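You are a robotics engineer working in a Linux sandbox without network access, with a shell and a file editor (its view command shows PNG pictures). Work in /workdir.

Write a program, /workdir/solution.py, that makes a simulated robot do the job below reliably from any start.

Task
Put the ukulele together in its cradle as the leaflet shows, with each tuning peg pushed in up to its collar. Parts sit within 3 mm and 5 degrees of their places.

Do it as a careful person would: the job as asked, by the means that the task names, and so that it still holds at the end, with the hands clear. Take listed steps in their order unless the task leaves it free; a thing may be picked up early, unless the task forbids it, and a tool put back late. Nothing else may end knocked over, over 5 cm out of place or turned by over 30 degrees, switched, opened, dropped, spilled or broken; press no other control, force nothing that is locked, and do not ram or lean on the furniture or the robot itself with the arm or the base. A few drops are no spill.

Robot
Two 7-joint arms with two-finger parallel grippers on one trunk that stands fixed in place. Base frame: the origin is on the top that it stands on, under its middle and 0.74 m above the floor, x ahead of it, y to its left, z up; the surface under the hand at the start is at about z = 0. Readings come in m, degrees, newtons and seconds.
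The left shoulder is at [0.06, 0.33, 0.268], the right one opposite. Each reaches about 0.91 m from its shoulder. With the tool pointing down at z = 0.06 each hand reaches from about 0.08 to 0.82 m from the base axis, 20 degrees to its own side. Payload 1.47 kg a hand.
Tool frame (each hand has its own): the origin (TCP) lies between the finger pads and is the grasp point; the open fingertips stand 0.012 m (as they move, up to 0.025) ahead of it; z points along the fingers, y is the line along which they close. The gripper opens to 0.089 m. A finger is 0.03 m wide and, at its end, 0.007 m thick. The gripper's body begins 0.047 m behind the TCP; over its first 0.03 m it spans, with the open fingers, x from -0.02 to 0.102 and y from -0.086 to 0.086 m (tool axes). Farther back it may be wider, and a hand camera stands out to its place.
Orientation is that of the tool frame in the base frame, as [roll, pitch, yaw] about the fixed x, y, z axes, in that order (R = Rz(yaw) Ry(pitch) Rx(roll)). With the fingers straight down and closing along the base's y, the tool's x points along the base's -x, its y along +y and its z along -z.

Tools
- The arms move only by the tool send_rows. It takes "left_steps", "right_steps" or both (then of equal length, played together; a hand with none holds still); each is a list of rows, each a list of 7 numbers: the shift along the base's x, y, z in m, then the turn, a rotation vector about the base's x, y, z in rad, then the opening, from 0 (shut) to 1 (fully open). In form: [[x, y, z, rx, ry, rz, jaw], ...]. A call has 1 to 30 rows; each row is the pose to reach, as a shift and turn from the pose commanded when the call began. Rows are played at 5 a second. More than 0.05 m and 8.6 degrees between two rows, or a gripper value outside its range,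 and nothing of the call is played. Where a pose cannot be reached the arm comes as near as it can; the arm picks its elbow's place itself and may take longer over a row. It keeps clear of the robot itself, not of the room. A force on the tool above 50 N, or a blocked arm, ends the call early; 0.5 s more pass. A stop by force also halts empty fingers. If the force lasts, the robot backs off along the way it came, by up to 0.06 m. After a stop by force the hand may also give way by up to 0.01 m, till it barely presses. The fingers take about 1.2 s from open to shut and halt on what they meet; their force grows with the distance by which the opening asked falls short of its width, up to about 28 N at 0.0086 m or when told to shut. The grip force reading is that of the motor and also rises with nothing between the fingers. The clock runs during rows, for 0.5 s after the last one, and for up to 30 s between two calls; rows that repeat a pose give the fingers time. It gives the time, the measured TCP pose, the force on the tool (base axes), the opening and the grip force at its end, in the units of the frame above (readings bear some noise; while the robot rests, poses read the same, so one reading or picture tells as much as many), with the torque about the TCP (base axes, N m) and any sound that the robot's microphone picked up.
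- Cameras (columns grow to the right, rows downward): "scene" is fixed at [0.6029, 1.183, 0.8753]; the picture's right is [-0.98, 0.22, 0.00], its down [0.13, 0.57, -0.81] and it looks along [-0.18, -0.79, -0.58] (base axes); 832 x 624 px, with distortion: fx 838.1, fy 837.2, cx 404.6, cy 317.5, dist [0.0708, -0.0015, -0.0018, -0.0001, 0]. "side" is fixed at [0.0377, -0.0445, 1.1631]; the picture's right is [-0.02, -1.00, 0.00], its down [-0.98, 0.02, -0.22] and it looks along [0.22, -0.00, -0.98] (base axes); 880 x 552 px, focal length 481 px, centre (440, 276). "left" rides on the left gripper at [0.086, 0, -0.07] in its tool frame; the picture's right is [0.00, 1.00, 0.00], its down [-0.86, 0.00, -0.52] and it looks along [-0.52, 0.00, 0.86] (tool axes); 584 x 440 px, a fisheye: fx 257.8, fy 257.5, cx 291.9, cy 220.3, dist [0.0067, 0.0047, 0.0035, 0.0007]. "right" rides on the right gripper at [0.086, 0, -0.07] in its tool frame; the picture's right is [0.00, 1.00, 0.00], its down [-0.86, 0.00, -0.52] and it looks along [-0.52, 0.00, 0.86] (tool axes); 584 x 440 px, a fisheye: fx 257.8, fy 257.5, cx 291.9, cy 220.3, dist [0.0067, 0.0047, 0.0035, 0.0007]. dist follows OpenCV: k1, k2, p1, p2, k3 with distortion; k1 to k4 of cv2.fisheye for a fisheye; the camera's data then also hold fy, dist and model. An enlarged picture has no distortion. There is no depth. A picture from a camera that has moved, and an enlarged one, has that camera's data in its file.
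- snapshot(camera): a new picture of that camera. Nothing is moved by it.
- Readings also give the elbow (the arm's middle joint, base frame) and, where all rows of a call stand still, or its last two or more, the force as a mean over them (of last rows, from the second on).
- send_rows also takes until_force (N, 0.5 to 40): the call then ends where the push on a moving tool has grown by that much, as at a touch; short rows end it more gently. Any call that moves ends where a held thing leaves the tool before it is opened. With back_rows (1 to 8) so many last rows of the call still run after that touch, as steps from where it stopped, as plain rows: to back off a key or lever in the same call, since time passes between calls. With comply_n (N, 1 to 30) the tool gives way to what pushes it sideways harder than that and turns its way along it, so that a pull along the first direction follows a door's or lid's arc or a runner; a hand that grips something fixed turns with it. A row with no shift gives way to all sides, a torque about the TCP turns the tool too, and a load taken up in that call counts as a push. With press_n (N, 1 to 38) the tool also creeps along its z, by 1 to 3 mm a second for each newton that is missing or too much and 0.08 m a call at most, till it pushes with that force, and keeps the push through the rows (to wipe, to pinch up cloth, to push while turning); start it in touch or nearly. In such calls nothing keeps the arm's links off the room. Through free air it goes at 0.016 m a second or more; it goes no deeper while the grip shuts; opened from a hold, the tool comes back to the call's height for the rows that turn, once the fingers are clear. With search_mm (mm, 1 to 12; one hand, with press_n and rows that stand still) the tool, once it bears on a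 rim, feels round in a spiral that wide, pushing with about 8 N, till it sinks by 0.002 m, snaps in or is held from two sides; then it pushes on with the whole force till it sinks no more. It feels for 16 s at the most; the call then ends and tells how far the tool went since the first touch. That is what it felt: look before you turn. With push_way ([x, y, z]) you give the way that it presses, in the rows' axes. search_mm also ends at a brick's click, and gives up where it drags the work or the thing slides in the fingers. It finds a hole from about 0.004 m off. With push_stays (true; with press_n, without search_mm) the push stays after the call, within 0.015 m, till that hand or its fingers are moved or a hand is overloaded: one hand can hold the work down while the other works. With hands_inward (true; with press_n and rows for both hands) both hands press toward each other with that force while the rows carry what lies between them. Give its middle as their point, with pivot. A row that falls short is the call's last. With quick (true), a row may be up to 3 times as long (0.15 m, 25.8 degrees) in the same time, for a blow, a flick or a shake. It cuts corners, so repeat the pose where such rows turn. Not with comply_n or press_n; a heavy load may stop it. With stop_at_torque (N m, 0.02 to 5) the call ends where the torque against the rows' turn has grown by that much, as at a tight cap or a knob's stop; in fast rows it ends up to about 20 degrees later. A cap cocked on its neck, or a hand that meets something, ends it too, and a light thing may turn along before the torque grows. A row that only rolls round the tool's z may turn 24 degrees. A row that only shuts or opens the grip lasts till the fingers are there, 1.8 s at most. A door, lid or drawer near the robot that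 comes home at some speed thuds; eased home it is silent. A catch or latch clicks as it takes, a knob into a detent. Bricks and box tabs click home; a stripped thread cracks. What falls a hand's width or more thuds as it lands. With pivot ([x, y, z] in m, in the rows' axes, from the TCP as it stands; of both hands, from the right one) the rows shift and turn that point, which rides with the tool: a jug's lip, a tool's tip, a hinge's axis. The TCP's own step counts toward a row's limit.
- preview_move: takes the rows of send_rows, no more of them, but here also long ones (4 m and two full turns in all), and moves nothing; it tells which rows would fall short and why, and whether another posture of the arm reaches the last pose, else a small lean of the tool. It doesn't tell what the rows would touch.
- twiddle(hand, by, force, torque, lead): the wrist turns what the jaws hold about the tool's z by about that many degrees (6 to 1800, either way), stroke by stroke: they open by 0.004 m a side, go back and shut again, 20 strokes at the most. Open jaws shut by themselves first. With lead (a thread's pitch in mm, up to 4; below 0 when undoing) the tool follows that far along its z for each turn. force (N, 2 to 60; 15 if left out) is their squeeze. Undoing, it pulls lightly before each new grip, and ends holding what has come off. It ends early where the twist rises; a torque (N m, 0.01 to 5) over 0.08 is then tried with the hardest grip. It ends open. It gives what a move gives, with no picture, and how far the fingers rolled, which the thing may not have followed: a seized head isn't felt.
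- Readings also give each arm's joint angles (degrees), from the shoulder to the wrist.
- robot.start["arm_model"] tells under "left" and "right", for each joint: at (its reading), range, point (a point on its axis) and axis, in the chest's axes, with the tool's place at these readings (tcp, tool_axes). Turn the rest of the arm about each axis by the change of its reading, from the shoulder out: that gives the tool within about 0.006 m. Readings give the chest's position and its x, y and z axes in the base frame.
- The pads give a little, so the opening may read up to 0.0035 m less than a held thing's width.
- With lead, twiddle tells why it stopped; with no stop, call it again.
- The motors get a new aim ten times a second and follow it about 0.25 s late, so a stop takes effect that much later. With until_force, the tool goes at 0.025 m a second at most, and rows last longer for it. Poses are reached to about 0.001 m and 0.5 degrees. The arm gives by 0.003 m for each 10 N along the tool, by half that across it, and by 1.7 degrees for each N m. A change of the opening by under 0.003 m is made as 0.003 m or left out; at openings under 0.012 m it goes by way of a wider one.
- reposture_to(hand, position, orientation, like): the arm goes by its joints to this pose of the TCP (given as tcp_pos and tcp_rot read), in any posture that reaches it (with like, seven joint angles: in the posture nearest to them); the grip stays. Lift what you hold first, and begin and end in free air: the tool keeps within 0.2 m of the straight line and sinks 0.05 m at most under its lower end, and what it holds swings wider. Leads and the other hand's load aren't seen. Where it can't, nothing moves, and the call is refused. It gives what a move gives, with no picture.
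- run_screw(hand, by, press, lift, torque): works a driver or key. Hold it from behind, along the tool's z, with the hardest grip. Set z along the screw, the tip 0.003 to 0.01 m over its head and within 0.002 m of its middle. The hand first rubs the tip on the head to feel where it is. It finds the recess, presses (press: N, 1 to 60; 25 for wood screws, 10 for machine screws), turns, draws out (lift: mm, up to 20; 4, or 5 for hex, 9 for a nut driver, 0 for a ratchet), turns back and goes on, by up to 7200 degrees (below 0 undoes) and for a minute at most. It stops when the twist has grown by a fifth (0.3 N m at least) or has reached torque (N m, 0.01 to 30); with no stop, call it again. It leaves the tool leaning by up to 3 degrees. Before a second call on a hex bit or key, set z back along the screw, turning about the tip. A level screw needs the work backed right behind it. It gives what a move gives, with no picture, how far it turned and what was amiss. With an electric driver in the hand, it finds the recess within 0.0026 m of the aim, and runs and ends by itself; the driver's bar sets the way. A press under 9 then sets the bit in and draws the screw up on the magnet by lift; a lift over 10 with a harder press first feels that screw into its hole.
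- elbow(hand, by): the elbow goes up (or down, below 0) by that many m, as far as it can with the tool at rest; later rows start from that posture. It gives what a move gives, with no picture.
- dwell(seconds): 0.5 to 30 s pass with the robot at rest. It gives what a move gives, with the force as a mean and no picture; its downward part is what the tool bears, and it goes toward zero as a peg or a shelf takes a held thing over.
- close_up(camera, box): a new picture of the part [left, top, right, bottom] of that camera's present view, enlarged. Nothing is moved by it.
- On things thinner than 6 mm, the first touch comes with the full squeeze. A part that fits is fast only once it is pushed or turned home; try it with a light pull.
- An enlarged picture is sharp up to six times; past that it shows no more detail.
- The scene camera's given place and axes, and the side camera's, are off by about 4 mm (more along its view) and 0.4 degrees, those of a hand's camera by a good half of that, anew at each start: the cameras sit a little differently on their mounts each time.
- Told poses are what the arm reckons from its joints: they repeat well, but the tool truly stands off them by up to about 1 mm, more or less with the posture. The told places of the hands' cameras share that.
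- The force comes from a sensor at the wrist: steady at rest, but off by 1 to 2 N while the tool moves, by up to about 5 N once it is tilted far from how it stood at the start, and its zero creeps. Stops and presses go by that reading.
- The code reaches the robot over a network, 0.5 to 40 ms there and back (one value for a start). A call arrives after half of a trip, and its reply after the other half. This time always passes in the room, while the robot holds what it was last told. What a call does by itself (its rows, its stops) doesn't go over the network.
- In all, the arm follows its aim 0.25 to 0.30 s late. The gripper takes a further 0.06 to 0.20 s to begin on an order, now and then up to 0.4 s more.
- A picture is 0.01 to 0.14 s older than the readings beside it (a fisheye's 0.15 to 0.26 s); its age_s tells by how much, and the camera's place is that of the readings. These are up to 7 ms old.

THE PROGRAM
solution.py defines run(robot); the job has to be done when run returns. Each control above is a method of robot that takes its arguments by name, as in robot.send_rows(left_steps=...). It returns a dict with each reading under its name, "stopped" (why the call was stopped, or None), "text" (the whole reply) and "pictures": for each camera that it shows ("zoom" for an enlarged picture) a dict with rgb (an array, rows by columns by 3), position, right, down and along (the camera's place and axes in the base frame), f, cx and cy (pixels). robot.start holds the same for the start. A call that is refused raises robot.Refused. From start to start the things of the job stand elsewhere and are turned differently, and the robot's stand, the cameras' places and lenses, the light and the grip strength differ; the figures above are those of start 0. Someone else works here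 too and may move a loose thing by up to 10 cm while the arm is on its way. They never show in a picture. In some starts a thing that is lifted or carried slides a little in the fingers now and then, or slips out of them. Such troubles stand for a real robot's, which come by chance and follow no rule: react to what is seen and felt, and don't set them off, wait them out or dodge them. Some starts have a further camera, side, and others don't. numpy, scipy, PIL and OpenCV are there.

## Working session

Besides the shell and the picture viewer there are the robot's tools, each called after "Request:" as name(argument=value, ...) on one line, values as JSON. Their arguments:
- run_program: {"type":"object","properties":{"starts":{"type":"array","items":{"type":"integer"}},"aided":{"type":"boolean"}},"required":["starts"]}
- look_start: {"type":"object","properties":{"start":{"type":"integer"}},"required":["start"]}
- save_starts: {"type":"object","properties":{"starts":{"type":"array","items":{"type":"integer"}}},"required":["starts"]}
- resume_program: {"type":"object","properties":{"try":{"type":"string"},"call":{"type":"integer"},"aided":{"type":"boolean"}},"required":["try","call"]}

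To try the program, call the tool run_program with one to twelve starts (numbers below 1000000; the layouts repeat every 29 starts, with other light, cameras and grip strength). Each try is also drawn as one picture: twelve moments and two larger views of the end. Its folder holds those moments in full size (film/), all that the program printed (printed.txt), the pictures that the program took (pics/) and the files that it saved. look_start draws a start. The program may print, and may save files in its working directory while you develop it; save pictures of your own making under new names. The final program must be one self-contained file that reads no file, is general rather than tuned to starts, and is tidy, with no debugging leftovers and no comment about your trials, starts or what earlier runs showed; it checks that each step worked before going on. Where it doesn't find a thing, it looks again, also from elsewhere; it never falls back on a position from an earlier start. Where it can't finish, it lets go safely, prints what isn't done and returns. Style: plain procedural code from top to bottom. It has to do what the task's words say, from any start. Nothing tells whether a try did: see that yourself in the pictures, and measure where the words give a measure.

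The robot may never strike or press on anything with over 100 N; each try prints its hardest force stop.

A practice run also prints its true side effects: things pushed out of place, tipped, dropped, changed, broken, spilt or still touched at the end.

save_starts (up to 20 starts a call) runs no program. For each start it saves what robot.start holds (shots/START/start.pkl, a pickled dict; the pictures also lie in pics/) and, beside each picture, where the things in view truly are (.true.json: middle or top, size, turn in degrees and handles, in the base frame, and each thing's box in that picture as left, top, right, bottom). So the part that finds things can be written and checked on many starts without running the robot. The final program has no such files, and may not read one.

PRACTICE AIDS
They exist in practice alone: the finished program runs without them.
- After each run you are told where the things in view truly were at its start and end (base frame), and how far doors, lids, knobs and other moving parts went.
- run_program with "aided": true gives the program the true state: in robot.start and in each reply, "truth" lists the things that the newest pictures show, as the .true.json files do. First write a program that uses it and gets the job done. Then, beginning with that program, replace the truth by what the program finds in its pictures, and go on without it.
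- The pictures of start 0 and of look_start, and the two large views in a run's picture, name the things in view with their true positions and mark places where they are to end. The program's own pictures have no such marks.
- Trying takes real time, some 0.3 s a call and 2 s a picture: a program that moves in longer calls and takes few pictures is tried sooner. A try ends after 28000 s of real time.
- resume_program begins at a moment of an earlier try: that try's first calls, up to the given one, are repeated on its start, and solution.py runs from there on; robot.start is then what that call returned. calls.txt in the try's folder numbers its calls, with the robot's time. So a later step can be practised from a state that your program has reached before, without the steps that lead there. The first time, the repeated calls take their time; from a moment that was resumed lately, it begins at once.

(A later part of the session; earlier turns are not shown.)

Request:
run_program(starts=[0], aided=true)

```text
start 0: the program ran to its end; ended at 1 s after 11 calls; force stops 0; side effects: none; picture: runs/003_start0/film.png
truly, at the start (base frame, m): spruce brace middle [0.685, -0.192, 0.008], turned -144.0 degrees; ukulele neck middle [0.475, -0.097, 0.03], turned -90.0 degrees; spruce soundboard middle [0.273, 0.451, 0.022], turned 96.0 degrees; rosette ring middle [0.187, -0.296, 0.006], turned 147.0 degrees; ukulele bridge middle [0.288, -0.179, 0.005], turned -45.0 degrees; fretboard middle [0.48, 0.209, 0.017], turned -90.0 degrees; white saddle middle [0.095, 0.086, 0.008], turned -119.0 degrees; black string guide middle [0.126, -0.068, 0.008], turned 131.0 degrees; tuning peg middle [0.317, -0.348, 0.011], turned -85.0 degrees; tuning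 peg middle [0.394, -0.332, 0.02], turned -90.0 degrees; tuning peg middle [0.314, -0.389, 0.02], turned -87.0 degrees; tuning peg middle [0.394, -0.388, 0.02], turned -90.0 degrees; leaflet middle [0.617, 0.118, 0.133], turned -90.0 degrees; ukulele body middle [0.32, 0.18, 0.034], turned -90.0 degrees
truly, at the end (base frame, m): spruce brace middle [0.685, -0.192, 0.008], turned -144.0 degrees; ukulele neck middle [0.475, -0.097, 0.03], turned -90.0 degrees; spruce soundboard middle [0.273, 0.451, 0.022], turned 96.0 degrees; rosette ring middle [0.187, -0.296, 0.006], turned 147.0 degrees; ukulele bridge middle [0.288, -0.179, 0.005], turned -45.0 degrees; fretboard middle [0.48, 0.209, 0.017], turned -90.0 degrees; white saddle middle [0.095, 0.086, 0.008], turned -119.0 degrees; black string guide middle [0.126, -0.068, 0.008], turned 131.0 degrees; tuning peg middle [0.317, -0.348, 0.011], turned -85.0 degrees; tuning peg middle [0.394, -0.332, 0.02], turned -90.0 degrees; tuning peg middle [0.314, -0.389, 0.02], turned -87.0 degrees; tuning peg middle [0.394, -0.388, 0.02], turned -90.0 degrees; leaflet middle [0.617, 0.118, 0.133], turned -90.0 degrees; ukulele body middle [0.32, 0.18, 0.034], turned -90.0 degrees
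age_s': 0.219, 'rgb': (584, 584, 3)}
3.22 times; it has an f, cx and cy of its own {'position': array([0.3544, 0.1176, 0.2932]), 'right': array([ 0.0028,  1.    , -0.0029]), 'down': array([6.006e-01, 7.000e-04, 7.995e-01]), 'along': array([ 0.7995, -0.004 , -0.6006]), 'f': 829.1, 'cx': 720.1, 'cy': 344.0, 'age_s': 0.229, 'rgb': (584, 584, 3)}
2.94 times; it has an f, cx and cy of its own {'position': array([0.3544, 0.1177, 0.2932]), 'right': array([ 0.0026,  1.    , -0.0028]), 'down': array([6.007e-01, 7.000e-04, 7.994e-01]), 'along': array([ 0.7995, -0.0038, -0.6007]), 'f': 757.3, 'cx': 708.2, 'cy': 19.6, 'age_s': 0.216, 'rgb': (584, 584, 3)}
3.60 times; it has an f, cx and cy of its own {'position': array([0.3544, 0.1177, 0.2931]), 'right': array([ 0.0026,  1.    , -0.0027]), 'down': array([6.007e-01, 7.000e-04, 7.994e-01]), 'along': array([ 0.7994, -0.0037, -0.6007]), 'f': 927.6, 'cx': 278.2, 'cy': 689.0, 'age_s': 0.226, 'rgb': (584, 584, 3)}
3.98 times; it has an f, cx and cy of its own {'position': array([0.3543, 0.1177, 0.2931]), 'right': array([ 0.0024,  1.    , -0.0026]), 'down': array([6.009e-01, 6.000e-04, 7.993e-01]), 'along': array([ 0.7993, -0.0035, -0.6008]), 'f': 1027.1, 'cx': 278.2, 'cy': 346.4, 'age_s': 0.223, 'rgb': (584, 584, 3)}
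3.74 times; it has an f, cx and cy of its own {'position': array([0.3543, 0.1177, 0.2931]), 'right': array([ 0.0024,  1.    , -0.0025]), 'down': array([6.009e-01, 6.000e-04, 7.993e-01]), 'along': array([ 0.7993, -0.0034, -0.6009]), 'f': 965.3, 'cx': 278.0, 'cy': -6.1, 'age_s': 0.233, 'rgb': (584, 584, 3)}
2.69 times; it has an f, cx and cy of its own {'position': array([0.3543, 0.1177, 0.2931]), 'right': array([ 0.0023,  1.    , -0.0024]), 'down': array([6.010e-01, 5.000e-04, 7.992e-01]), 'along': array([ 0.7992, -0.0033, -0.601 ]), 'f': 693.6, 'cx': -132.5, 'cy': 640.8, 'age_s': 0.22, 'rgb': (584, 584, 3)}
3.14 times; it has an f, cx and cy of its own {'position': array([0.3543, 0.1176, 0.293 ]), 'right': array([ 0.0023,  1.    , -0.0023]), 'down': array([6.011e-01, 5.000e-04, 7.992e-01]), 'along': array([ 0.7992, -0.0033, -0.6011]), 'f': 808.3, 'cx': -152.8, 'cy': 343.3, 'age_s': 0.23, 'rgb': (584, 584, 3)}
2.85 times; it has an f, cx and cy of its own {'position': array([0.3543, 0.1176, 0.293 ]), 'right': array([ 0.0023,  1.    , -0.0022]), 'down': array([6.011e-01, 4.000e-04, 7.991e-01]), 'along': array([ 0.7991, -0.0032, -0.6011]), 'f': 735.6, 'cx': -139.1, 'cy': 23.3, 'age_s': 0.206, 'rgb': (584, 584, 3)}
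```

```bash
cd /workdir; ls -R runs/003_start0; head -60 runs/003_start0/printed.txt | cut -c1-400; cat runs/003_start0/calls.txt | cut -c1-300
```

```text
runs/003_start0:
calls.txt
film
film.png
pics
printed.txt
solution.py

runs/003_start0/film:
00_0s.png
01_0s.png
02_0s.png
03_0s.png
04_0s.png
05_0s.png
06_1s.png
07_1s.png
08_1s.png
09_1s.png
10_1s.png
11_1s.png

runs/003_start0/pics:
000_left.json
000_left.png
000_right.json
000_right.png
000_scene.json
000_scene.png
000_side.json
000_side.png
002_left.json
002_left.png
003_zoom.json
003_zoom.png
004_zoom.json
004_zoom.png
005_zoom.json
005_zoom.png
006_zoom.json
006_zoom.png
007_zoom.json
007_zoom.png
008_zoom.json
008_zoom.png
009_zoom.json
009_zoom.png
010_zoom.json
010_zoom.png
011_zoom.json
011_zoom.png
clock: 1.2
left_tcp_pos: [0.4601, 0.1176, 0.2606]
left_tcp_rot: [-179.7, 22.0, 180.0]
left_wrist_force: [-0.3, 0.2, -0.3]
left_moment: [-0.01, -0.07, -0.01]
left_opening: 0.0888
left_grasp_force: 0.0
left_joint angles: [22.8, -17.4, 8.6, 135.8, -12.5, 43.0, -140.8]
left_elbow: [0.022, 0.338, 0.563]
right_tcp_pos: [0.4566, -0.4727, 0.2826]
right_tcp_rot: [179.9, 0.2, -180.0]
right_wrist_force: [0.2, 0.1, 0.0]
right_moment: [-0.02, 0.03, 0.01]
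right_opening: 0.0888
right_grasp_force: 0.1
right_joint angles: [-67.7, -15.5, 42.9, 119.5, 11.2, 72.2, 150.7]
right_elbow: [0.0769, -0.278, 0.5608]
left joints allow a turn about the tool's z of: [40.0, -360.0]
chest position: [-0.0, -0.0001, 0.2681]
chest axes: [[1.0, 0.0, 0.0], [0.0, 1.0, 0.0], [0.0, 0.0, 1.0]]
[]
taken
2.77 times; it has an f, cx and cy of its own {'position': array([0.3544, 0.1176, 0.2932]), 'right': array([ 0.0028,  1.    , -0.003 ]), 'down': array([6.006e-01, 7.000e-04, 7.995e-01]), 'along': array([ 0.7995, -0.0041, -0.6006]), 'f': 714.8, 'cx': 702.3, 'cy': 646.4, 'age_s': 0.219, 'rgb': (584, 584, 3)}
3.22 times; it has an f, cx and cy of its own {'position': array([0.3544, 0.1176, 0.2932]), 'right': array([ 0.0028,  1.    , -0.0029]), 'down': array([6.006e-01, 7.000e-04, 7.995e-01]), 'along': array([ 0.7995, -0.004 , -0.6006]), 'f': 829.1, 'cx': 720.1, 'cy': 344.0, 'age_s': 0.229, 'rgb': (584, 584, 3)}
2.94 times; it has an f, cx and cy of its own {'position': array([0.3544, 0.1177, 0.2932]), 'right': array([ 0.0026,  1.    , -0.0028]), 'down': array([6.007e-01, 7.000e-04, 7.994e-01]), 'along': array([ 0.7995, -0.0038, -0.6007]), 'f': 757.3, 'cx': 708.2, 'cy': 19.6, 'age_s': 0.216, 'rgb': (584, 584, 3)}
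3.60 times; it has an f, cx and cy of its own {'position': array([0.3544, 0.1177, 0.2931]), 'right': array([ 0.0026,  1.    , -0.0027]), 'down': array([6.007e-01, 7.000e-04, 7.994e-01]), 'along': array([ 0.7994, -0.0037, -0.6007]), 'f': 927.6, 'cx': 278.2, 'cy': 689.0, 'age_s': 0.226, 'rgb': (584, 584, 3)}
3.98 times; it has an f, cx and cy of its own {'position': array([0.3543, 0.1177, 0.2931]), 'right': array([ 0.0024,  1.    , -0.0026]), 'down': array([6.009e-01, 6.000e-04, 7.993e-01]), 'along': array([ 0.7993, -0.0035, -0.6008]), 'f': 1027.1, 'cx': 278.2, 'cy': 346.4, 'age_s': 0.223, 'rgb': (584, 584, 3)}
3.74 times; it has an f, cx and cy of its own {'position': array([0.3543, 0.1177, 0.2931]), 'right': array([ 0.0024,  1.    , -0.0025]), 'down': array([6.009e-01, 6.000e-04, 7.993e-01]), 'along': array([ 0.7993, -0.0034, -0.6009]), 'f': 965.3, 'cx': 278.0, 'cy': -6.1, 'age_s': 0.233, 'rgb': (584, 584, 3)}
2.69 times; it has an f, cx and cy of its own {'position': array([0.3543, 0.1177, 0.2931]), 'right': array([ 0.0023,  1.    , -0.0024]), 'down': array([6.010e-01, 5.000e-04, 7.992e-01]), 'along': array([ 0.7992, -0.0033, -0.601 ]), 'f': 693.6, 'cx': -132.5, 'cy': 640.8, 'age_s': 0.22, 'rgb': (584, 584, 3)}
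3.14 times; it has an f, cx and cy of its own {'position': array([0.3543, 0.1176, 0.293 ]), 'right': array([ 0.0023,  1.    , -0.0023]), 'down': array([6.011e-01, 5.000e-04, 7.992e-01]), 'along': array([ 0.7992, -0.0033, -0.6011]), 'f': 808.3, 'cx': -152.8, 'cy': 343.3, 'age_s': 0.23, 'rgb': (584, 584, 3)}
2.85 times; it has an f, cx and cy of its own {'position': array([0.3543, 0.1176, 0.293 ]), 'right': array([ 0.0023,  1.    , -0.0022]), 'down': array([6.011e-01, 4.000e-04, 7.991e-01]), 'along': array([ 0.7991, -0.0032, -0.6011]), 'f': 735.6, 'cx': -139.1, 'cy': 23.3, 'age_s': 0.206, 'rgb': (584, 584, 3)}
1 1.2 s send_rows
2 1.2 s snapshot
3 1.2 s close_up
4 1.2 s close_up
5 1.2 s close_up
6 1.2 s close_up
7 1.3 s close_up
8 1.3 s close_up
9 1.3 s close_up
10 1.3 s close_up
11 1.3 s close_up
```

View /workdir/runs/003_start0/film.png

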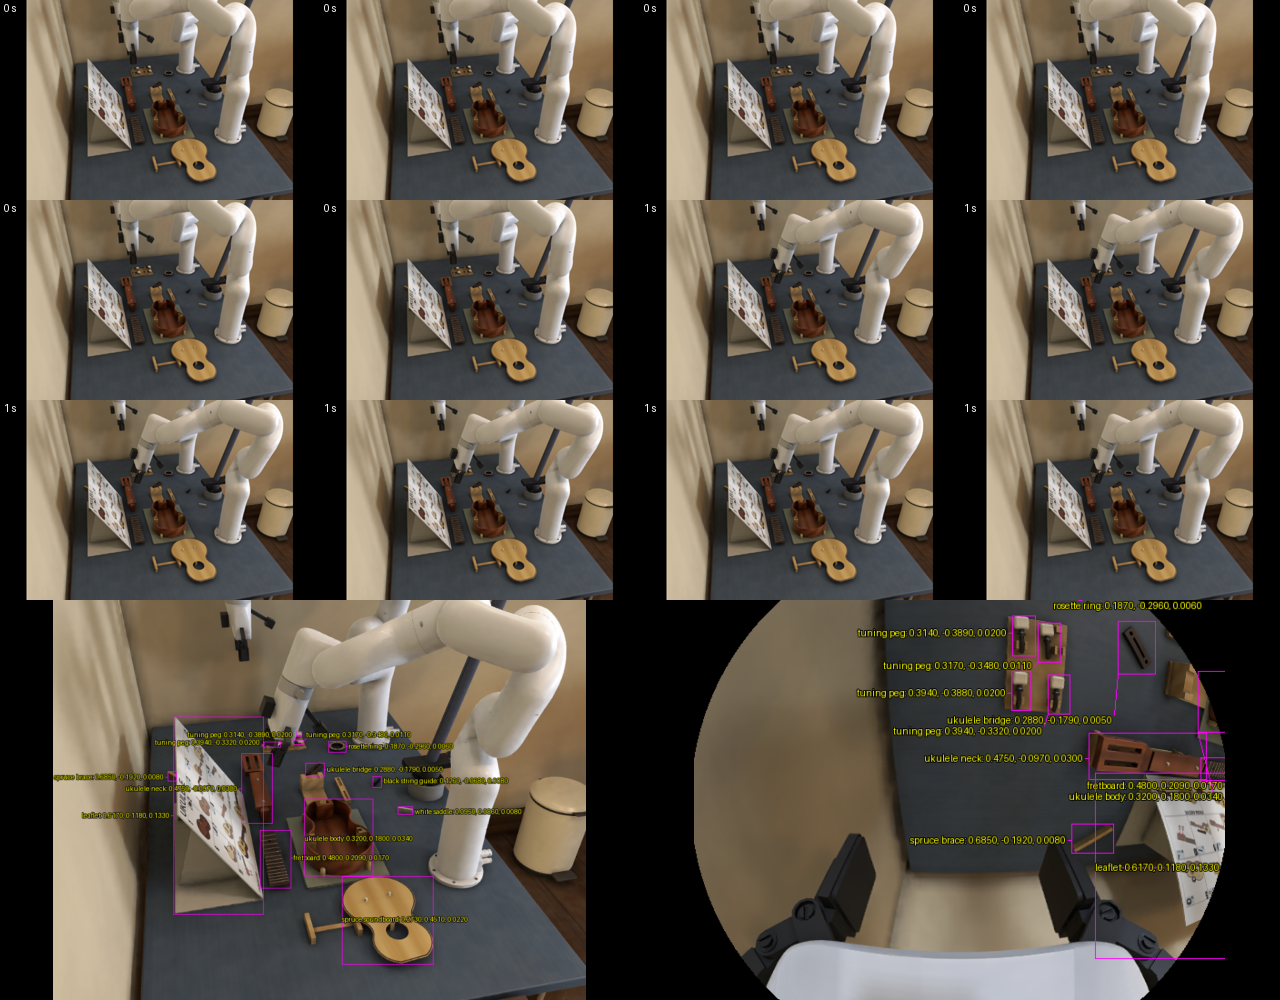

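```bash
cd /workdir; cat > dev/cam.py <<'E'
import numpy as np, json, cv2, glob
from PIL import Image
def load(path):
    path=path.replace('.png','').replace('.json','')
    d=json.load(open(path+'.json'))
    for k in ('position','right','down','along','dist'):
        if k in d: d[k]=np.array(d[k],float)
    d['rgb']=np.array(Image.open(path+'.png').convert('RGB'))
    return d
def project(c,P):
    P=np.asarray(P,float)-c['position']
    x,y,z=P@c['right'],P@c['down'],P@c['along']
    m=c.get('model')
    fy=c.get('fy',c['f'])
    if m=='fisheye':
        r=np.hypot(x,y)+1e-12; th=np.arctan2(r,z); k=c['dist']
        td=th*(1+k[0]*th**2+k[1]*th**4+k[2]*th**6+k[3]*th**8)
        u,v=td*x/r,td*y/r
    else:
        z=np.maximum(z,1e-6)
        u,v=x/z,y/z
        if m=='radial':
            k=c['dist'];r2=u*u+v*v;g=1+k[0]*r2+k[1]*r2**2+k[4]*r2**3
            u,v=u*g+2*k[2]*u*v+k[3]*(r2+2*u*u),v*g+k[2]*(r2+2*v*v)+2*k[3]*u*v
    return np.stack([c['f']*u+c['cx'],fy*v+c['cy']],-1)
def ortho(cs,o,ex,ey,w,h,res):
    o,ex,ey=map(lambda a:np.array(a,float),(o,ex,ey))
    W,H=int(w/res),int(h/res)
    U,V=np.meshgrid((np.arange(W)-W/2+.5)*res,(np.arange(H)-H/2+.5)*res)
    P=o+U[...,None]*ex+V[...,None]*ey
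    acc=np.zeros((H,W,3));ws=np.zeros((H,W))+1e-9
    for c in cs:
        uv=project(c,P).astype(np.float32)
        im=cv2.remap(c['rgb'],uv[...,0],uv[...,1],cv2.INTER_CUBIC)
        hh,ww=c['rgb'].shape[:2]
        wt=np.clip(np.minimum(np.minimum(uv[...,0],ww-1-uv[...,0]),np.minimum(uv[...,1],hh-1-uv[...,1])),0,None)**2
        acc+=im*wt[...,None];ws+=wt
    return (acc/ws[...,None]).astype(np.uint8)
E
python3 -c "
import sys;sys.path.insert(0,'dev')
from cam import *
cs=[load(f) for f in sorted(glob.glob('runs/003_start0/pics/*zoom.png'))]
a=np.radians(54)
im=ortho(cs,[0.617,0.118,0.133],[0,-1,0],[-np.cos(a),0,-np.sin(a)],0.46,0.36,0.0003)
Image.fromarray(im).save('tmp/leaf.png')
"
```

```text
(no output)
```

View /workdir/tmp/leaf.png

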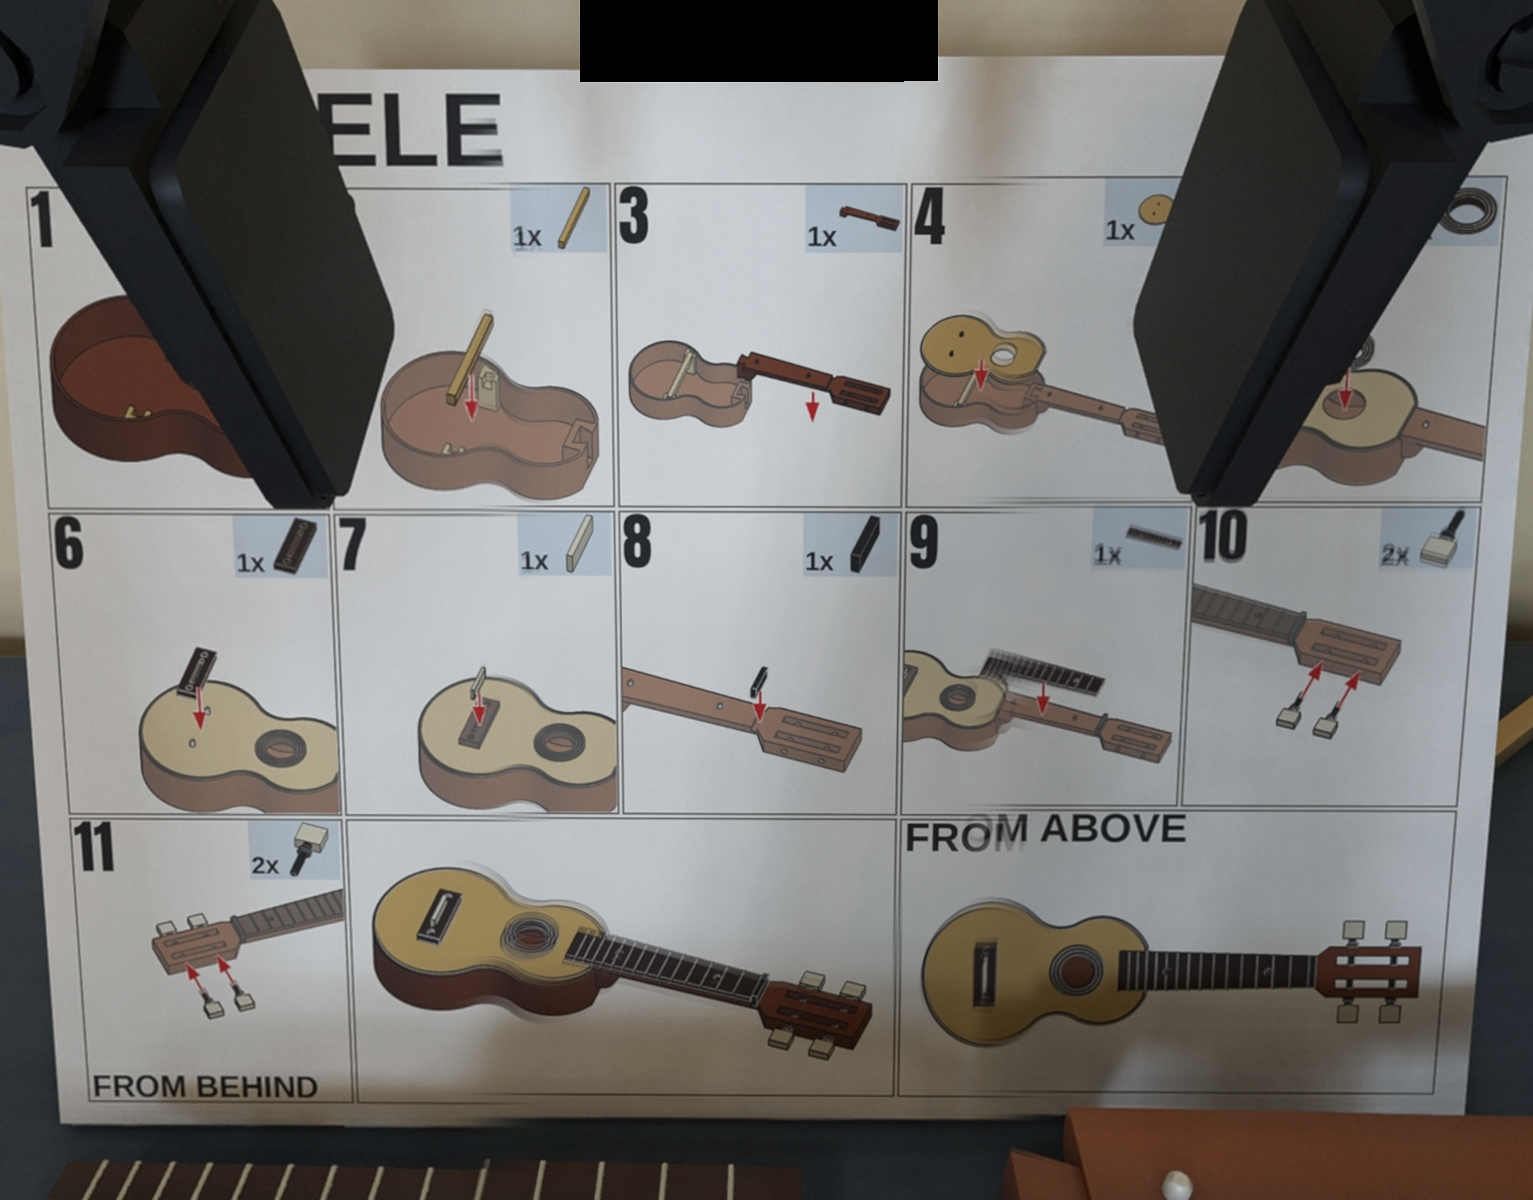

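```bash
cd /workdir; python3 -c "
import sys;sys.path.insert(0,'dev')
from cam import *
ims=[]
for s in range(29):
    best=None
    for c in ('scene','side'):
        cam=load(f'shots/{s}/pics/000_{c}')
        v=cam['position']-np.array([.3,0,0]); sc=v[2]/np.linalg.norm(v)
        if best is None or sc>best[0]: best=(sc,cam)
    im=ortho([best[1]],[0.36,0.02,0.01],[0,-1,0],[-1,0,0],1.4,0.85,0.0028)
    cv2.putText(im,str(s),(5,20),0,0.7,(255,255,0),2)
    ims.append(im)
ims.append(ims[0]*0)
for k in range(2):
    Image.fromarray(np.vstack([np.hstack(ims[k*15+i*3:k*15+i*3+3]) for i in range(5)])).save(f'tmp/all{k}.png')
"
```

```text
(no output)
```

View /workdir/tmp/all0.png

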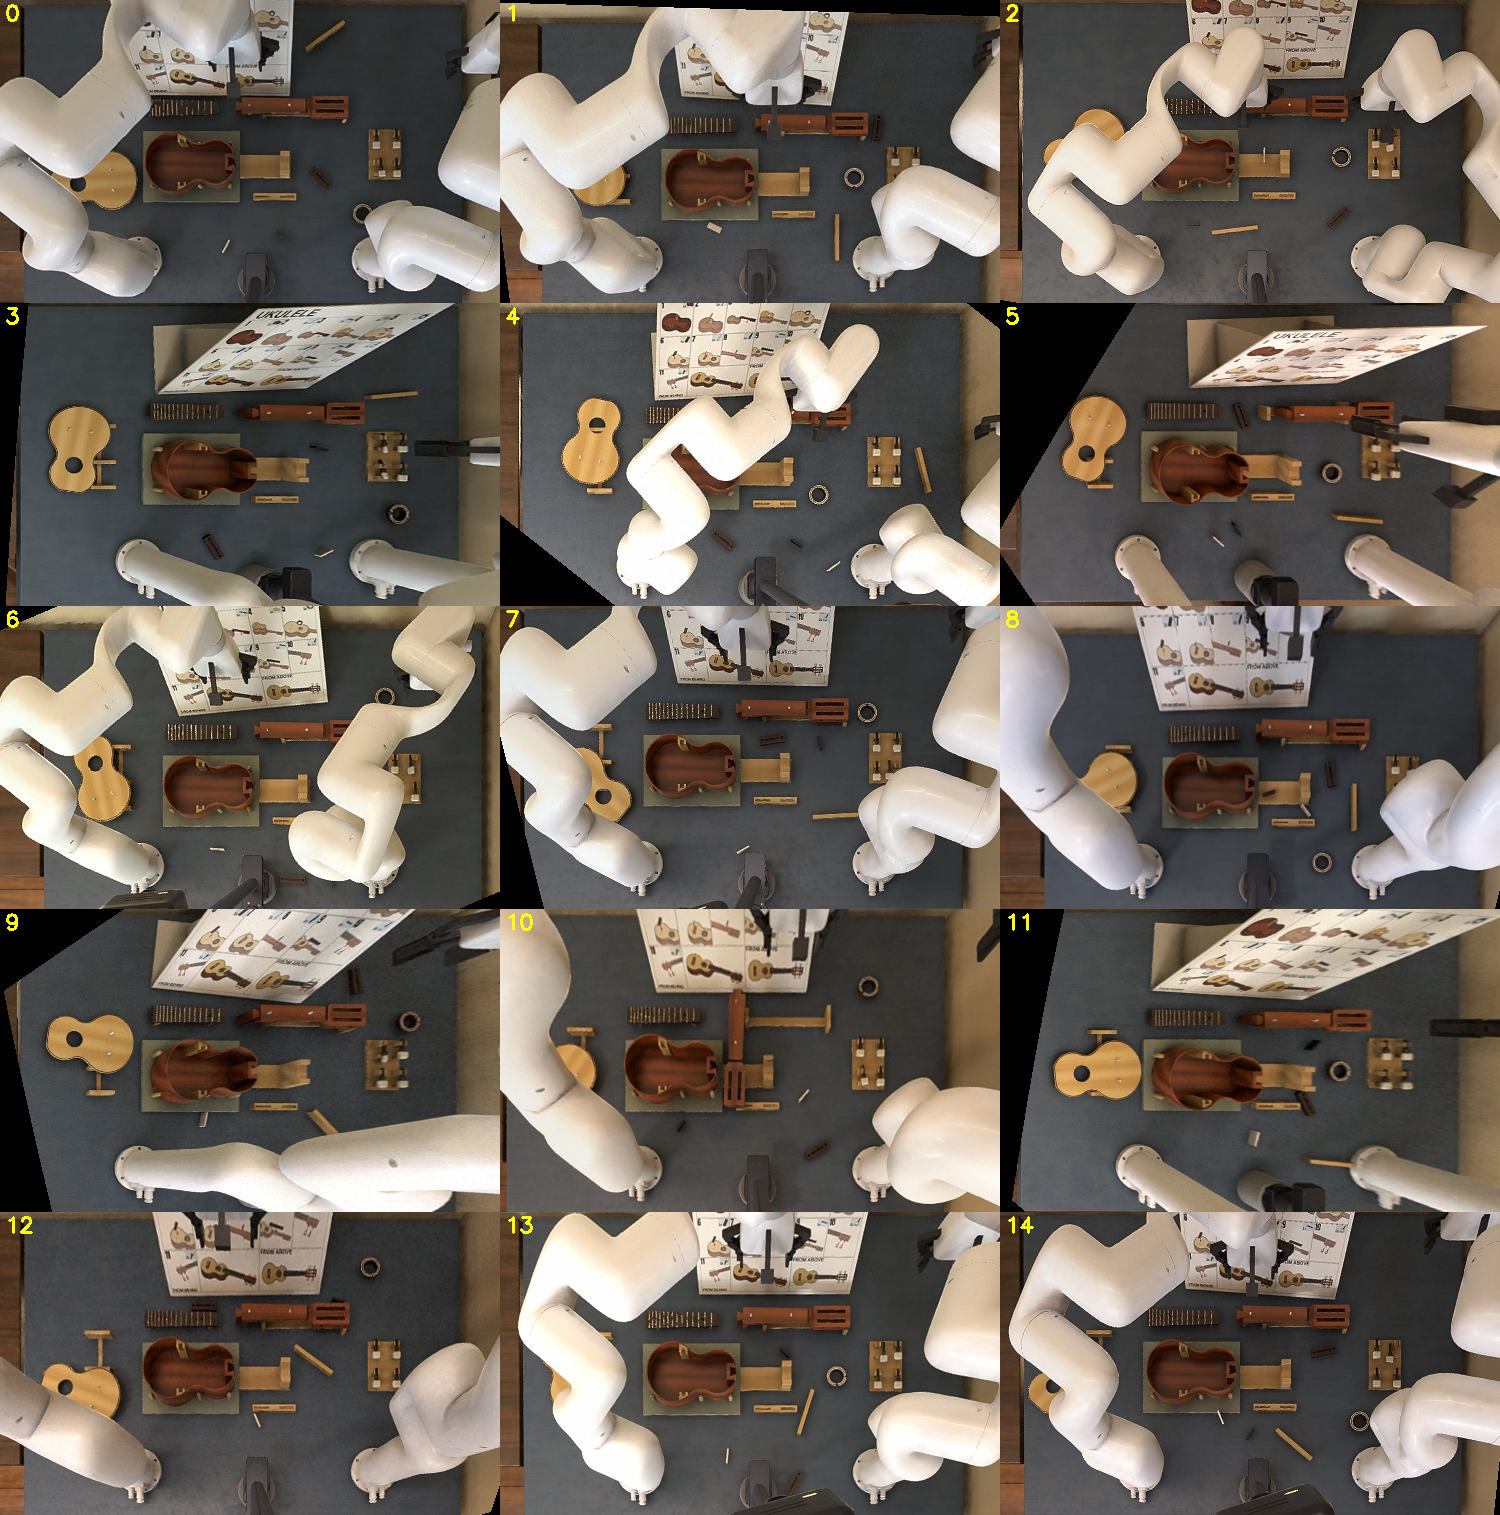

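View /workdir/tmp/all1.png

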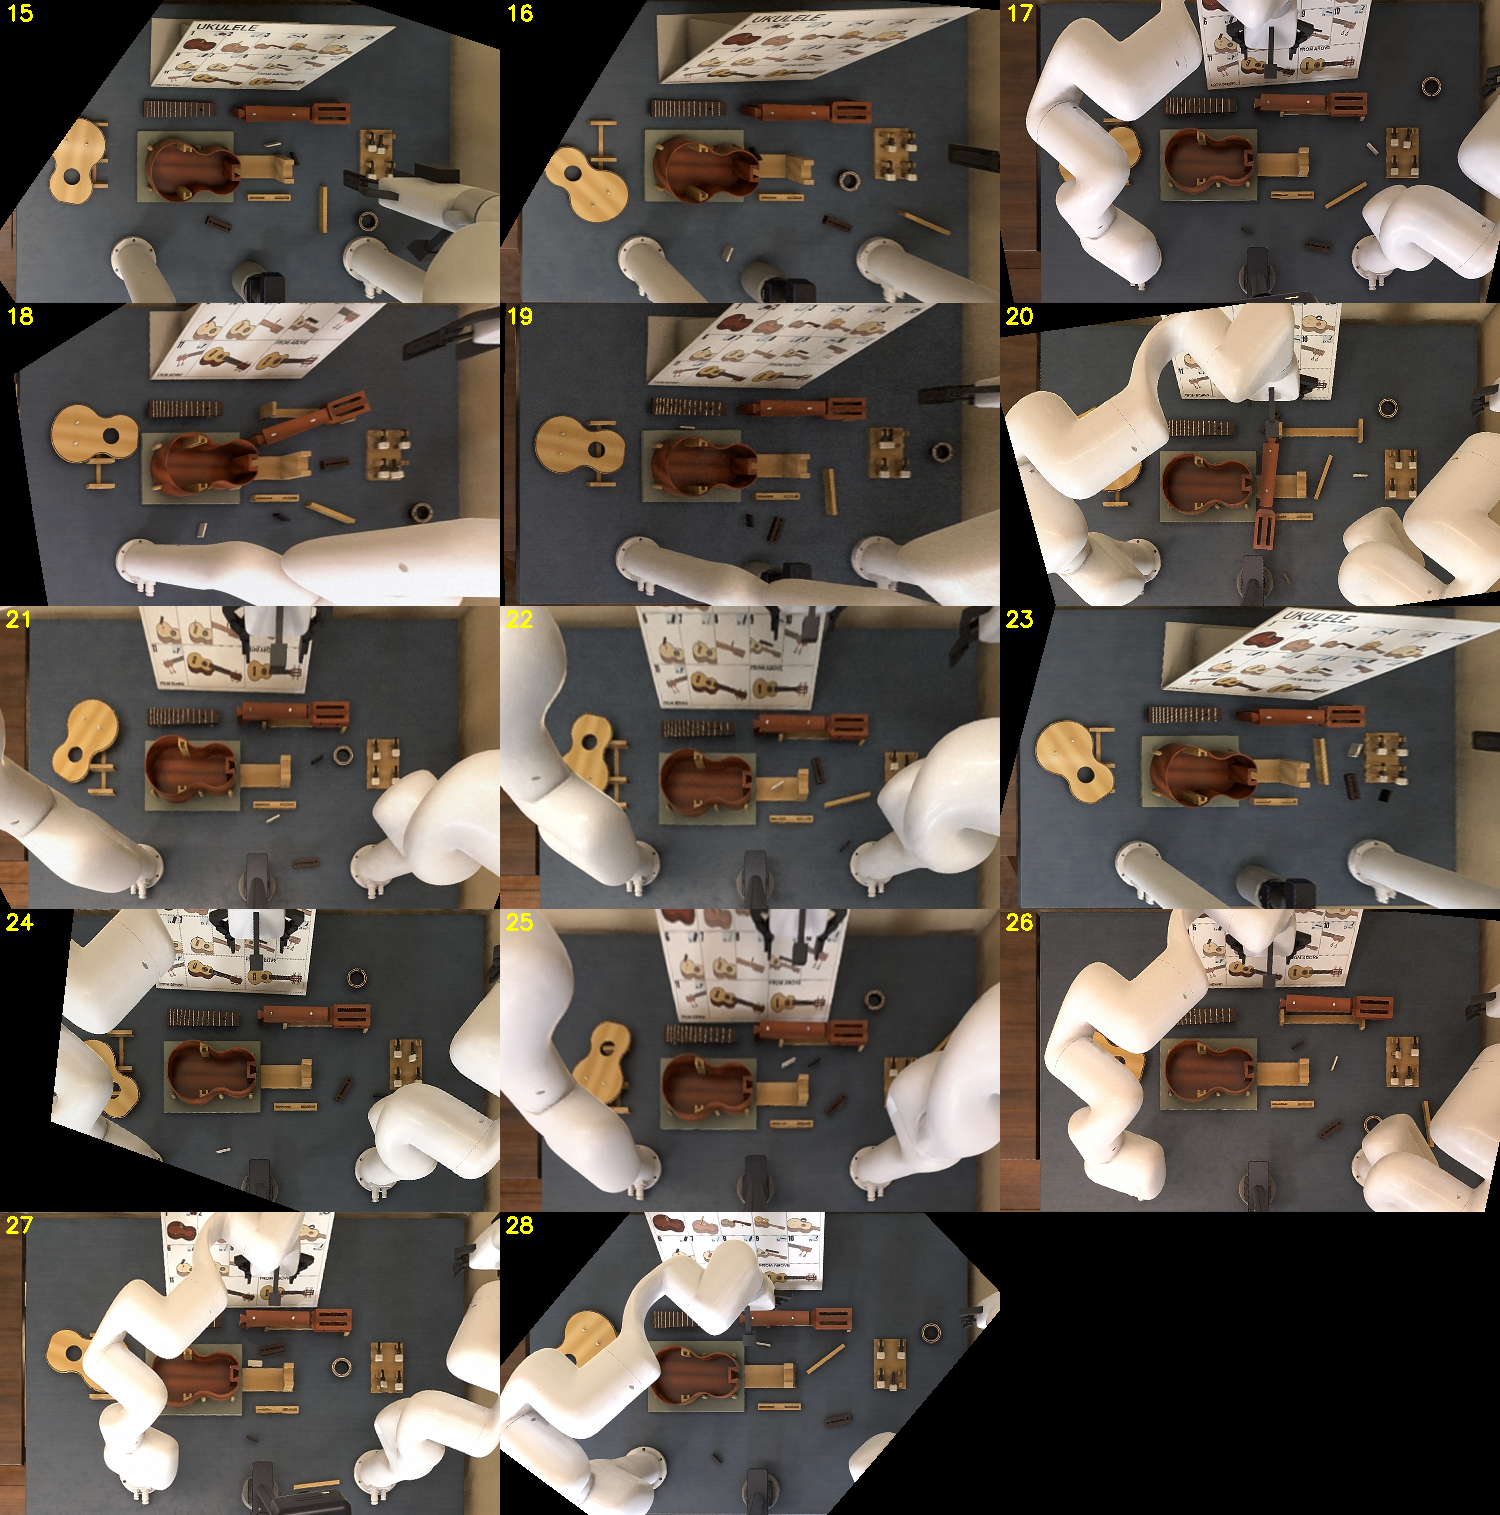

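```bash
cd /workdir; cat > dev/mini.py <<'E'
import numpy as np, pickle, time
from scipy.spatial.transform import Rotation as Rot
cmd={}; G={}
def init(robot):
    G['r']=robot; st=robot.start; G['log']=[]; G['last']=st
    for h in ('left','right'):
        cmd[h] = [np.array(st[h+'_tcp_pos'],float), Rot.from_euler('xyz', st[h+'_tcp_rot'], degrees=True).as_matrix(), 1.0]
def down(yaw, pitch=0, roll=0):
    return Rot.from_euler('ZYX',[yaw,pitch,roll],degrees=True).as_matrix()@np.diag([-1.,1,-1])
def move(h, p, R=None, jaw=None, hold=3, **kw):
    p0,R0,j0 = cmd[h]
    p=p0 if p is None else np.array(p,float)
    R = R0 if R is None else R
    jaw = j0 if jaw is None else jaw
    rv = Rot.from_matrix(R@R0.T).as_rotvec()
    n = int(max(np.linalg.norm(p-p0)/0.035, np.degrees(np.linalg.norm(rv))/8, 1))+1
    rows=[[float(x) for x in list((p-p0)*k/n)+list(rv*k/n)+[jaw]] for k in list(range(1,n+1))+[n]*hold]
    r = G['r'].send_rows(**{h+'_steps':rows[:30]},**kw)
    cmd[h]=[p,R,jaw]; G['last']=r
    print(h,np.round(p,4),r[h+'_tcp_pos'],r[h+'_tcp_rot'],r[h+'_joint angles'],r[h+'_opening'],r['stopped'])
    return r
def shot(h,tag,box=None):
    r=G['r'].snapshot(camera=h) if box is None else G['r'].close_up(camera=h,box=[float(b) for b in box])
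    c=r['pictures'][h if box is None else 'zoom']
    G['log'].append(dict(c,tag=tag,hand=h,read={k:v for k,v in G['last'].items() if k not in('pictures','text')},keys=list(r)))
    return c
def zoom(h,tag,P,half):
    p,R,_=cmd[h]
    d=R.T@(np.array(P)-p)-[0.086,0,-0.07]
    x,y,z=d[1],d@[-0.856,0,-0.517],d@[-0.517,0,0.856]
    r=np.hypot(x,y);th=np.arctan2(r,z)
    u,v=292+258*th*x/r,220+258*th*y/r
    return shot(h,tag,[max(0,u-half),max(0,v-half),min(584,u+half),min(440,v+half)])
def view(h,P,yaw,elev,dist,pitch=0):
    """camera at given elevation/dist from P, looking along yaw"""
    R=down(yaw,pitch)
    a,e=np.radians([yaw,elev])
    c=np.array(P)+dist*np.array([-np.cos(e)*np.cos(a),-np.cos(e)*np.sin(a),np.sin(e)])
    return move(h,c-R@[0.086,0,-0.07],R)
def save():
    pickle.dump(G['log'],open('log.pkl','wb'))
E
cat > dev/e1.py <<'E'
def run(robot):
    init(robot)
    try: main(robot)
    finally: save()
def main(robot):
    h='left'
    r=robot.preview_move(left_steps=[[0,0,0,0,0,-1.5,1],[-0.3,-0.45,-0.28,0,0,0,1]]); print({k:v for k,v in r.items()})
    r=robot.preview_move(left_steps=[[0,0,0,0,0,1.5,1]]); print({k:v for k,v in r.items()})
    r=robot.preview_move(right_steps=[[-0.289,0.034,-0.1,0,0,1,1],[-0.289,0.034,-0.255,0,0,1,1]]); print({k:v for k,v in r.items()})
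    for yaw,el in ((0,80),(90,55),(180,65),(270,55)):
        view(h,[0.32,0.18,0.05],yaw,el,0.27)
        shot(h,'body')
        zoom(h,'body',[0.32,0.18,0.05],125)
        zoom(h,'mortise',[0.32,0.075,0.05],45)
        zoom(h,'bracket',[0.32,0.2,0.05],70)
        zoom(h,'rest',[0.32,-0.10,0.02],45)
    for yaw,el in ((270,80),(180,50),(90,50)):
        view(h,[0.273,0.451,0.02],yaw,el,0.27)
        zoom(h,'board',[0.273,0.451,0.02],125)
        zoom(h,'boardpin',[0.28,0.39,0.02],45)
    for j in (0.8,0.6,0.4,0.2,0.0,1.0):
        move(h,None,None,j,hold=6)
        shot(h,'jaw',[142,140,442,440])
    h='right'
    for yaw,el in ((0,85),(10,45),(90,50),(170,75)):
        if yaw<100:
            view(h,[0.475,-0.2,0.04],yaw,el,0.2)
            zoom(h,'head',[0.475,-0.2,0.04],80)
        view(h,[0.354,-0.36,0.02],yaw,el,0.2)
        zoom(h,'pegs',[0.354,-0.36,0.02],90)
        zoom(h,'peg',[0.394,-0.388,0.02],45)
    print(G['log'][-1]['keys'])
E
cat dev/mini.py dev/e1.py > solution.py
```

```text
(no output)
```

Request:
run_program(starts=[0])

```text
start 0: the program ran to its end; ended at 57 s after 66 calls; force stops 0; side effects: none; picture: runs/004_start0/film.png
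truly, at the start (base frame, m): spruce brace middle [0.685, -0.192, 0.008], turned -144.0 degrees; ukulele neck middle [0.475, -0.097, 0.03], turned -90.0 degrees; spruce soundboard middle [0.273, 0.451, 0.022], turned 96.0 degrees; rosette ring middle [0.187, -0.296, 0.006], turned 147.0 degrees; ukulele bridge middle [0.288, -0.179, 0.005], turned -45.0 degrees; fretboard middle [0.48, 0.209, 0.017], turned -90.0 degrees; white saddle middle [0.095, 0.086, 0.008], turned -119.0 degrees; black string guide middle [0.126, -0.068, 0.008], turned 131.0 degrees; tuning peg middle [0.317, -0.348, 0.011], turned -85.0 degrees; tuning peg middle [0.394, -0.332, 0.02], turned -90.0 degrees; tuning peg middle [0.314, -0.389, 0.02], turned -87.0 degrees; tuning peg middle [0.394, -0.388, 0.02], turned -90.0 degrees; leaflet middle [0.617, 0.118, 0.133], turned -90.0 degrees; ukulele body middle [0.32, 0.18, 0.034], turned -90.0 degrees
truly, at the end (base frame, m): spruce brace middle [0.685, -0.192, 0.008], turned -144.0 degrees; ukulele neck middle [0.475, -0.097, 0.03], turned -90.0 degrees; spruce soundboard middle [0.273, 0.451, 0.022], turned 96.0 degrees; rosette ring middle [0.187, -0.296, 0.006], turned 147.0 degrees; ukulele bridge middle [0.288, -0.179, 0.005], turned -45.0 degrees; fretboard middle [0.48, 0.209, 0.017], turned -90.0 degrees; white saddle middle [0.095, 0.086, 0.008], turned -119.0 degrees; black string guide middle [0.126, -0.068, 0.008], turned 131.0 degrees; tuning peg middle [0.317, -0.348, 0.011], turned -85.0 degrees; tuning peg middle [0.394, -0.332, 0.02], turned -90.0 degrees; tuning peg middle [0.314, -0.389, 0.02], turned -87.0 degrees; tuning peg middle [0.394, -0.388, 0.02], turned -90.0 degrees; ukulele body middle [0.32, 0.18,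 0.034], turned -90.0 degrees; leaflet middle [0.617, 0.118, 0.133], turned -90.0 degrees
 0.0888 None
left [0.3481 0.18   0.2247] [0.3479, 0.1801, 0.2248] [179.9, 0.0, -0.2] [-11.6, -34.8, 33.8, 143.5, 20.2, 67.8, 9.1] 0.0888 None
left [0.32   0.2489 0.2012] [0.3202, 0.2488, 0.2016] [179.8, 0.0, 89.8] [-30.9, -53.0, 40.7, 153.3, 32.7, 74.4, 76.5] 0.0888 None
left [0.273  0.4119 0.2159] [0.2726, 0.4117, 0.2157] [-179.9, 0.0, 90.2] [-42.4, -54.4, 17.4, 158.7, 14.5, 75.0, 54.3] 0.0888 None
left [0.3606 0.451  0.1568] [0.3604, 0.4504, 0.1572] [180.0, 0.2, 0.0] [-25.3, -23.3, 3.5, 152.0, 1.6, 51.4, -23.1] 0.0888 None
left [0.273  0.3634 0.1568] [0.2729, 0.3633, 0.1568] [-179.9, -0.3, -90.0] [-2.1, -53.1, -7.3, 169.2, -6.2, 63.8, -93.7] 0.0888 None
left [0.273  0.3634 0.1568] [0.2729, 0.3633, 0.1568] [-179.9, -0.3, -90.0] [-2.1, -53.1, -7.3, 169.2, -6.2, 63.8, -93.7] 0.0709 None
left [0.273  0.3634 0.1568] [0.2729, 0.3633, 0.1567] [-179.9, -0.3, -90.0] [-2.1, -53.1, -7.3, 169.2, -6.2, 63.8, -93.7] 0.0528 None
left [0.273  0.3634 0.1568] [0.2729, 0.3633, 0.1567] [-179.9, -0.3, -90.0] [-2.1, -53.1, -7.3, 169.2, -6.2, 63.8, -93.7] 0.036 None
left [0.273  0.3634 0.1568] [0.2729, 0.3633, 0.1567] [-179.9, -0.3, -90.0] [-2.1, -53.1, -7.3, 169.2, -6.2, 63.8, -93.7] 0.0182 None
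left [0.273  0.3634 0.1568] [0.2729, 0.3633, 0.1566] [-179.9, -0.3, -90.0] [-2.1, -53.1, -7.3, 169.3, -6.2, 63.8, -93.7] 0.0 None
left [0.273  0.3634 0.1568] [0.2729, 0.3633, 0.1565] [-179.9, -0.3, -90.0] [-2.1, -53.1, -7.3, 169.3, -6.2, 63.7, -93.7] 0.0888 None
right [ 0.5436 -0.2     0.1692] [0.5434, -0.2, 0.1684] [179.9, 0.1, -180.0] [-97.3, -30.6, 103.2, 114.0, 34.0, 62.7, 170.8] 0.0888 None
right [ 0.4226 -0.36    0.1492] [0.4219, -0.3603, 0.1489] [179.9, 0.2, -180.0] [-73.2, -34.3, 65.2, 143.5, 37.1, 58.3, 146.0] 0.0888 None
right [ 0.4204 -0.2096  0.1114] [0.42, -0.2096, 0.1111] [-179.8, -0.2, -169.9] [-63.3, -36.0, 80.2, 141.9, 44.8, 55.0, 154.7] 0.0888 None
right [ 0.2994 -0.3696  0.0914] [0.2991, -0.3693, 0.0914] [-179.9, 0.0, -169.9] [-51.5, -47.1, 50.6, 169.1, 44.0, 54.5, 128.7] 0.0888 None
right [ 0.475  -0.2426  0.1232] [0.4752, -0.2425, 0.123] [-179.9, -0.2, -90.1] [-61.3, 0.8, 73.3, 135.5, -1.4, 44.2, 103.1] 0.0888 None
right [ 0.354  -0.4026  0.1032] [0.3536, -0.4025, 0.1027] [-179.9, -0.3, -90.1] [-51.9, -26.4, 41.2, 159.5, 24.8, 43.6, 57.8] 0.0888 None
right [ 0.3203 -0.3541  0.1432] [0.3199, -0.3544, 0.143] [179.9, -0.3, -10.1] [-28.0, -40.3, 23.9, 163.7, 18.4, 55.3, -9.9] 0.0888 None
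['stopped', 'text', '4.65 times; it has an f, cx and cy of its own', 'pictures']
```

```bash
cd /workdir; ls runs/004_start0; head -5 runs/004_start0/printed.txt | cut -c1-1200; cat >> dev/cam.py <<'E'
import pickle
def getlog(n):
    d=glob.glob(f'/workdir/runs/{n:03d}_*')[0]
    f=glob.glob(d+'/**/log.pkl',recursive=True)[0]
    return pickle.load(open(f,'rb'))
def sheet(ims,cols,size,out='/workdir/tmp/a.png',gamma=1.0,labels=None):
    L=[]
    for i,im in enumerate(ims):
        sz=(size,size) if np.isscalar(size) else size
        im=cv2.resize(np.ascontiguousarray(im),sz,interpolation=cv2.INTER_AREA if im.shape[1]>sz[0] else cv2.INTER_CUBIC)
        if gamma!=1: im=(255*(im/255.)**gamma).astype(np.uint8)
        if labels is not None: cv2.putText(im,str(labels[i]),(4,16),0,0.5,(255,255,0),1)
        L.append(im)
    while len(L)%cols: L.append(L[0]*0)
    Image.fromarray(np.vstack([np.hstack(L[i:i+cols]) for i in range(0,len(L),cols)])).save(out)
E
python3 -c "
import sys;sys.path.insert(0,'dev')
from cam import *
L=getlog(4)
print([(i,c['tag']) for i,c in enumerate(L)])
idx=[1,2,3,4,6,7,8,9,16,17,18,19]
sheet([L[i]['rgb'] for i in idx],4,480,gamma=0.7,labels=idx)
"
```

```text
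calls.txt
film
film.png
log.pkl
pics
printed.txt
solution.py
{'stopped': None, 'text': 'left hand would fall short: row 1, 2 (row 1: joint 7 at its end (1 is at the shoulder); short by 0.002 m and 6.0 degrees; no clear posture reaches the last pose from here)', 'left hand would fall short': 'row 1, 2 (row 1: joint 7 at its end (1 is at the shoulder); short by 0.002 m and 6.0 degrees; no clear posture reaches the last pose from here)', 'pictures': {}}
{'stopped': None, 'text': 'every row is in reach', 'every row is in reach': '', 'pictures': {}}
{'stopped': None, 'text': "right hand would fall short: row 2 (row 2: the arm would meet the robot's body; short by 0.113 m and 0.0 degrees; no clear posture reaches the last pose from here; it does with the tool turned by [-3.0, 15.0, 0.0] degrees about the base axes)", 'right hand would fall short': "row 2 (row 2: the arm would meet the robot's body; short by 0.113 m and 0.0 degrees; no clear posture reaches the last pose from here; it does with the tool turned by [-3.0, 15.0, 0.0] degrees about the base axes)", 'pictures': {}}
left [0.3591 0.18   0.2459] [0.3588, 0.1793, 0.2457] [180.0, 0.1, -179.9] [22.5, -27.3, 3.7, 139.9, 1.9, 67.3, -154.8] 0.0888 None
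left [0.32   0.1111 0.2012] [0.3204, 0.1109, 0.2012] [180.0, 0.0, -90.0] [10.2, -26.8, 27.6, 144.2, 13.9, 60.6, -61.8] 0.0888 None
[(0, 'body'), (1, 'body'), (2, 'mortise'), (3, 'bracket'), (4, 'rest'), (5, 'body'), (6, 'body'), (7, 'mortise'), (8, 'bracket'), (9, 'rest'), (10, 'body'), (11, 'body'), (12, 'mortise'), (13, 'bracket'), (14, 'rest'), (15, 'body'), (16, 'body'), (17, 'mortise'), (18, 'bracket'), (19, 'rest'), (20, 'board'), (21, 'boardpin'), (22, 'board'), (23, 'boardpin'), (24, 'board'), (25, 'boardpin'), (26, 'jaw'), (27, 'jaw'), (28, 'jaw'), (29, 'jaw'), (30, 'jaw'), (31, 'jaw'), (32, 'head'), (33, 'pegs'), (34, 'peg'), (35, 'head'), (36, 'pegs'), (37, 'peg'), (38, 'head'), (39, 'pegs'), (40, 'peg'), (41, 'pegs'), (42, 'peg')]
```

View /workdir/tmp/a.png

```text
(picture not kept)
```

```bash
cd /workdir; python3 -c "
import sys;sys.path.insert(0,'dev')
from cam import *
L=getlog(4)
idx=[20,22,25,31,32,35,38,28,34,36,39,42]
sheet([L[i]['rgb'] for i in idx],4,440,gamma=0.7,labels=idx)
"
```

```text
(no output)
```

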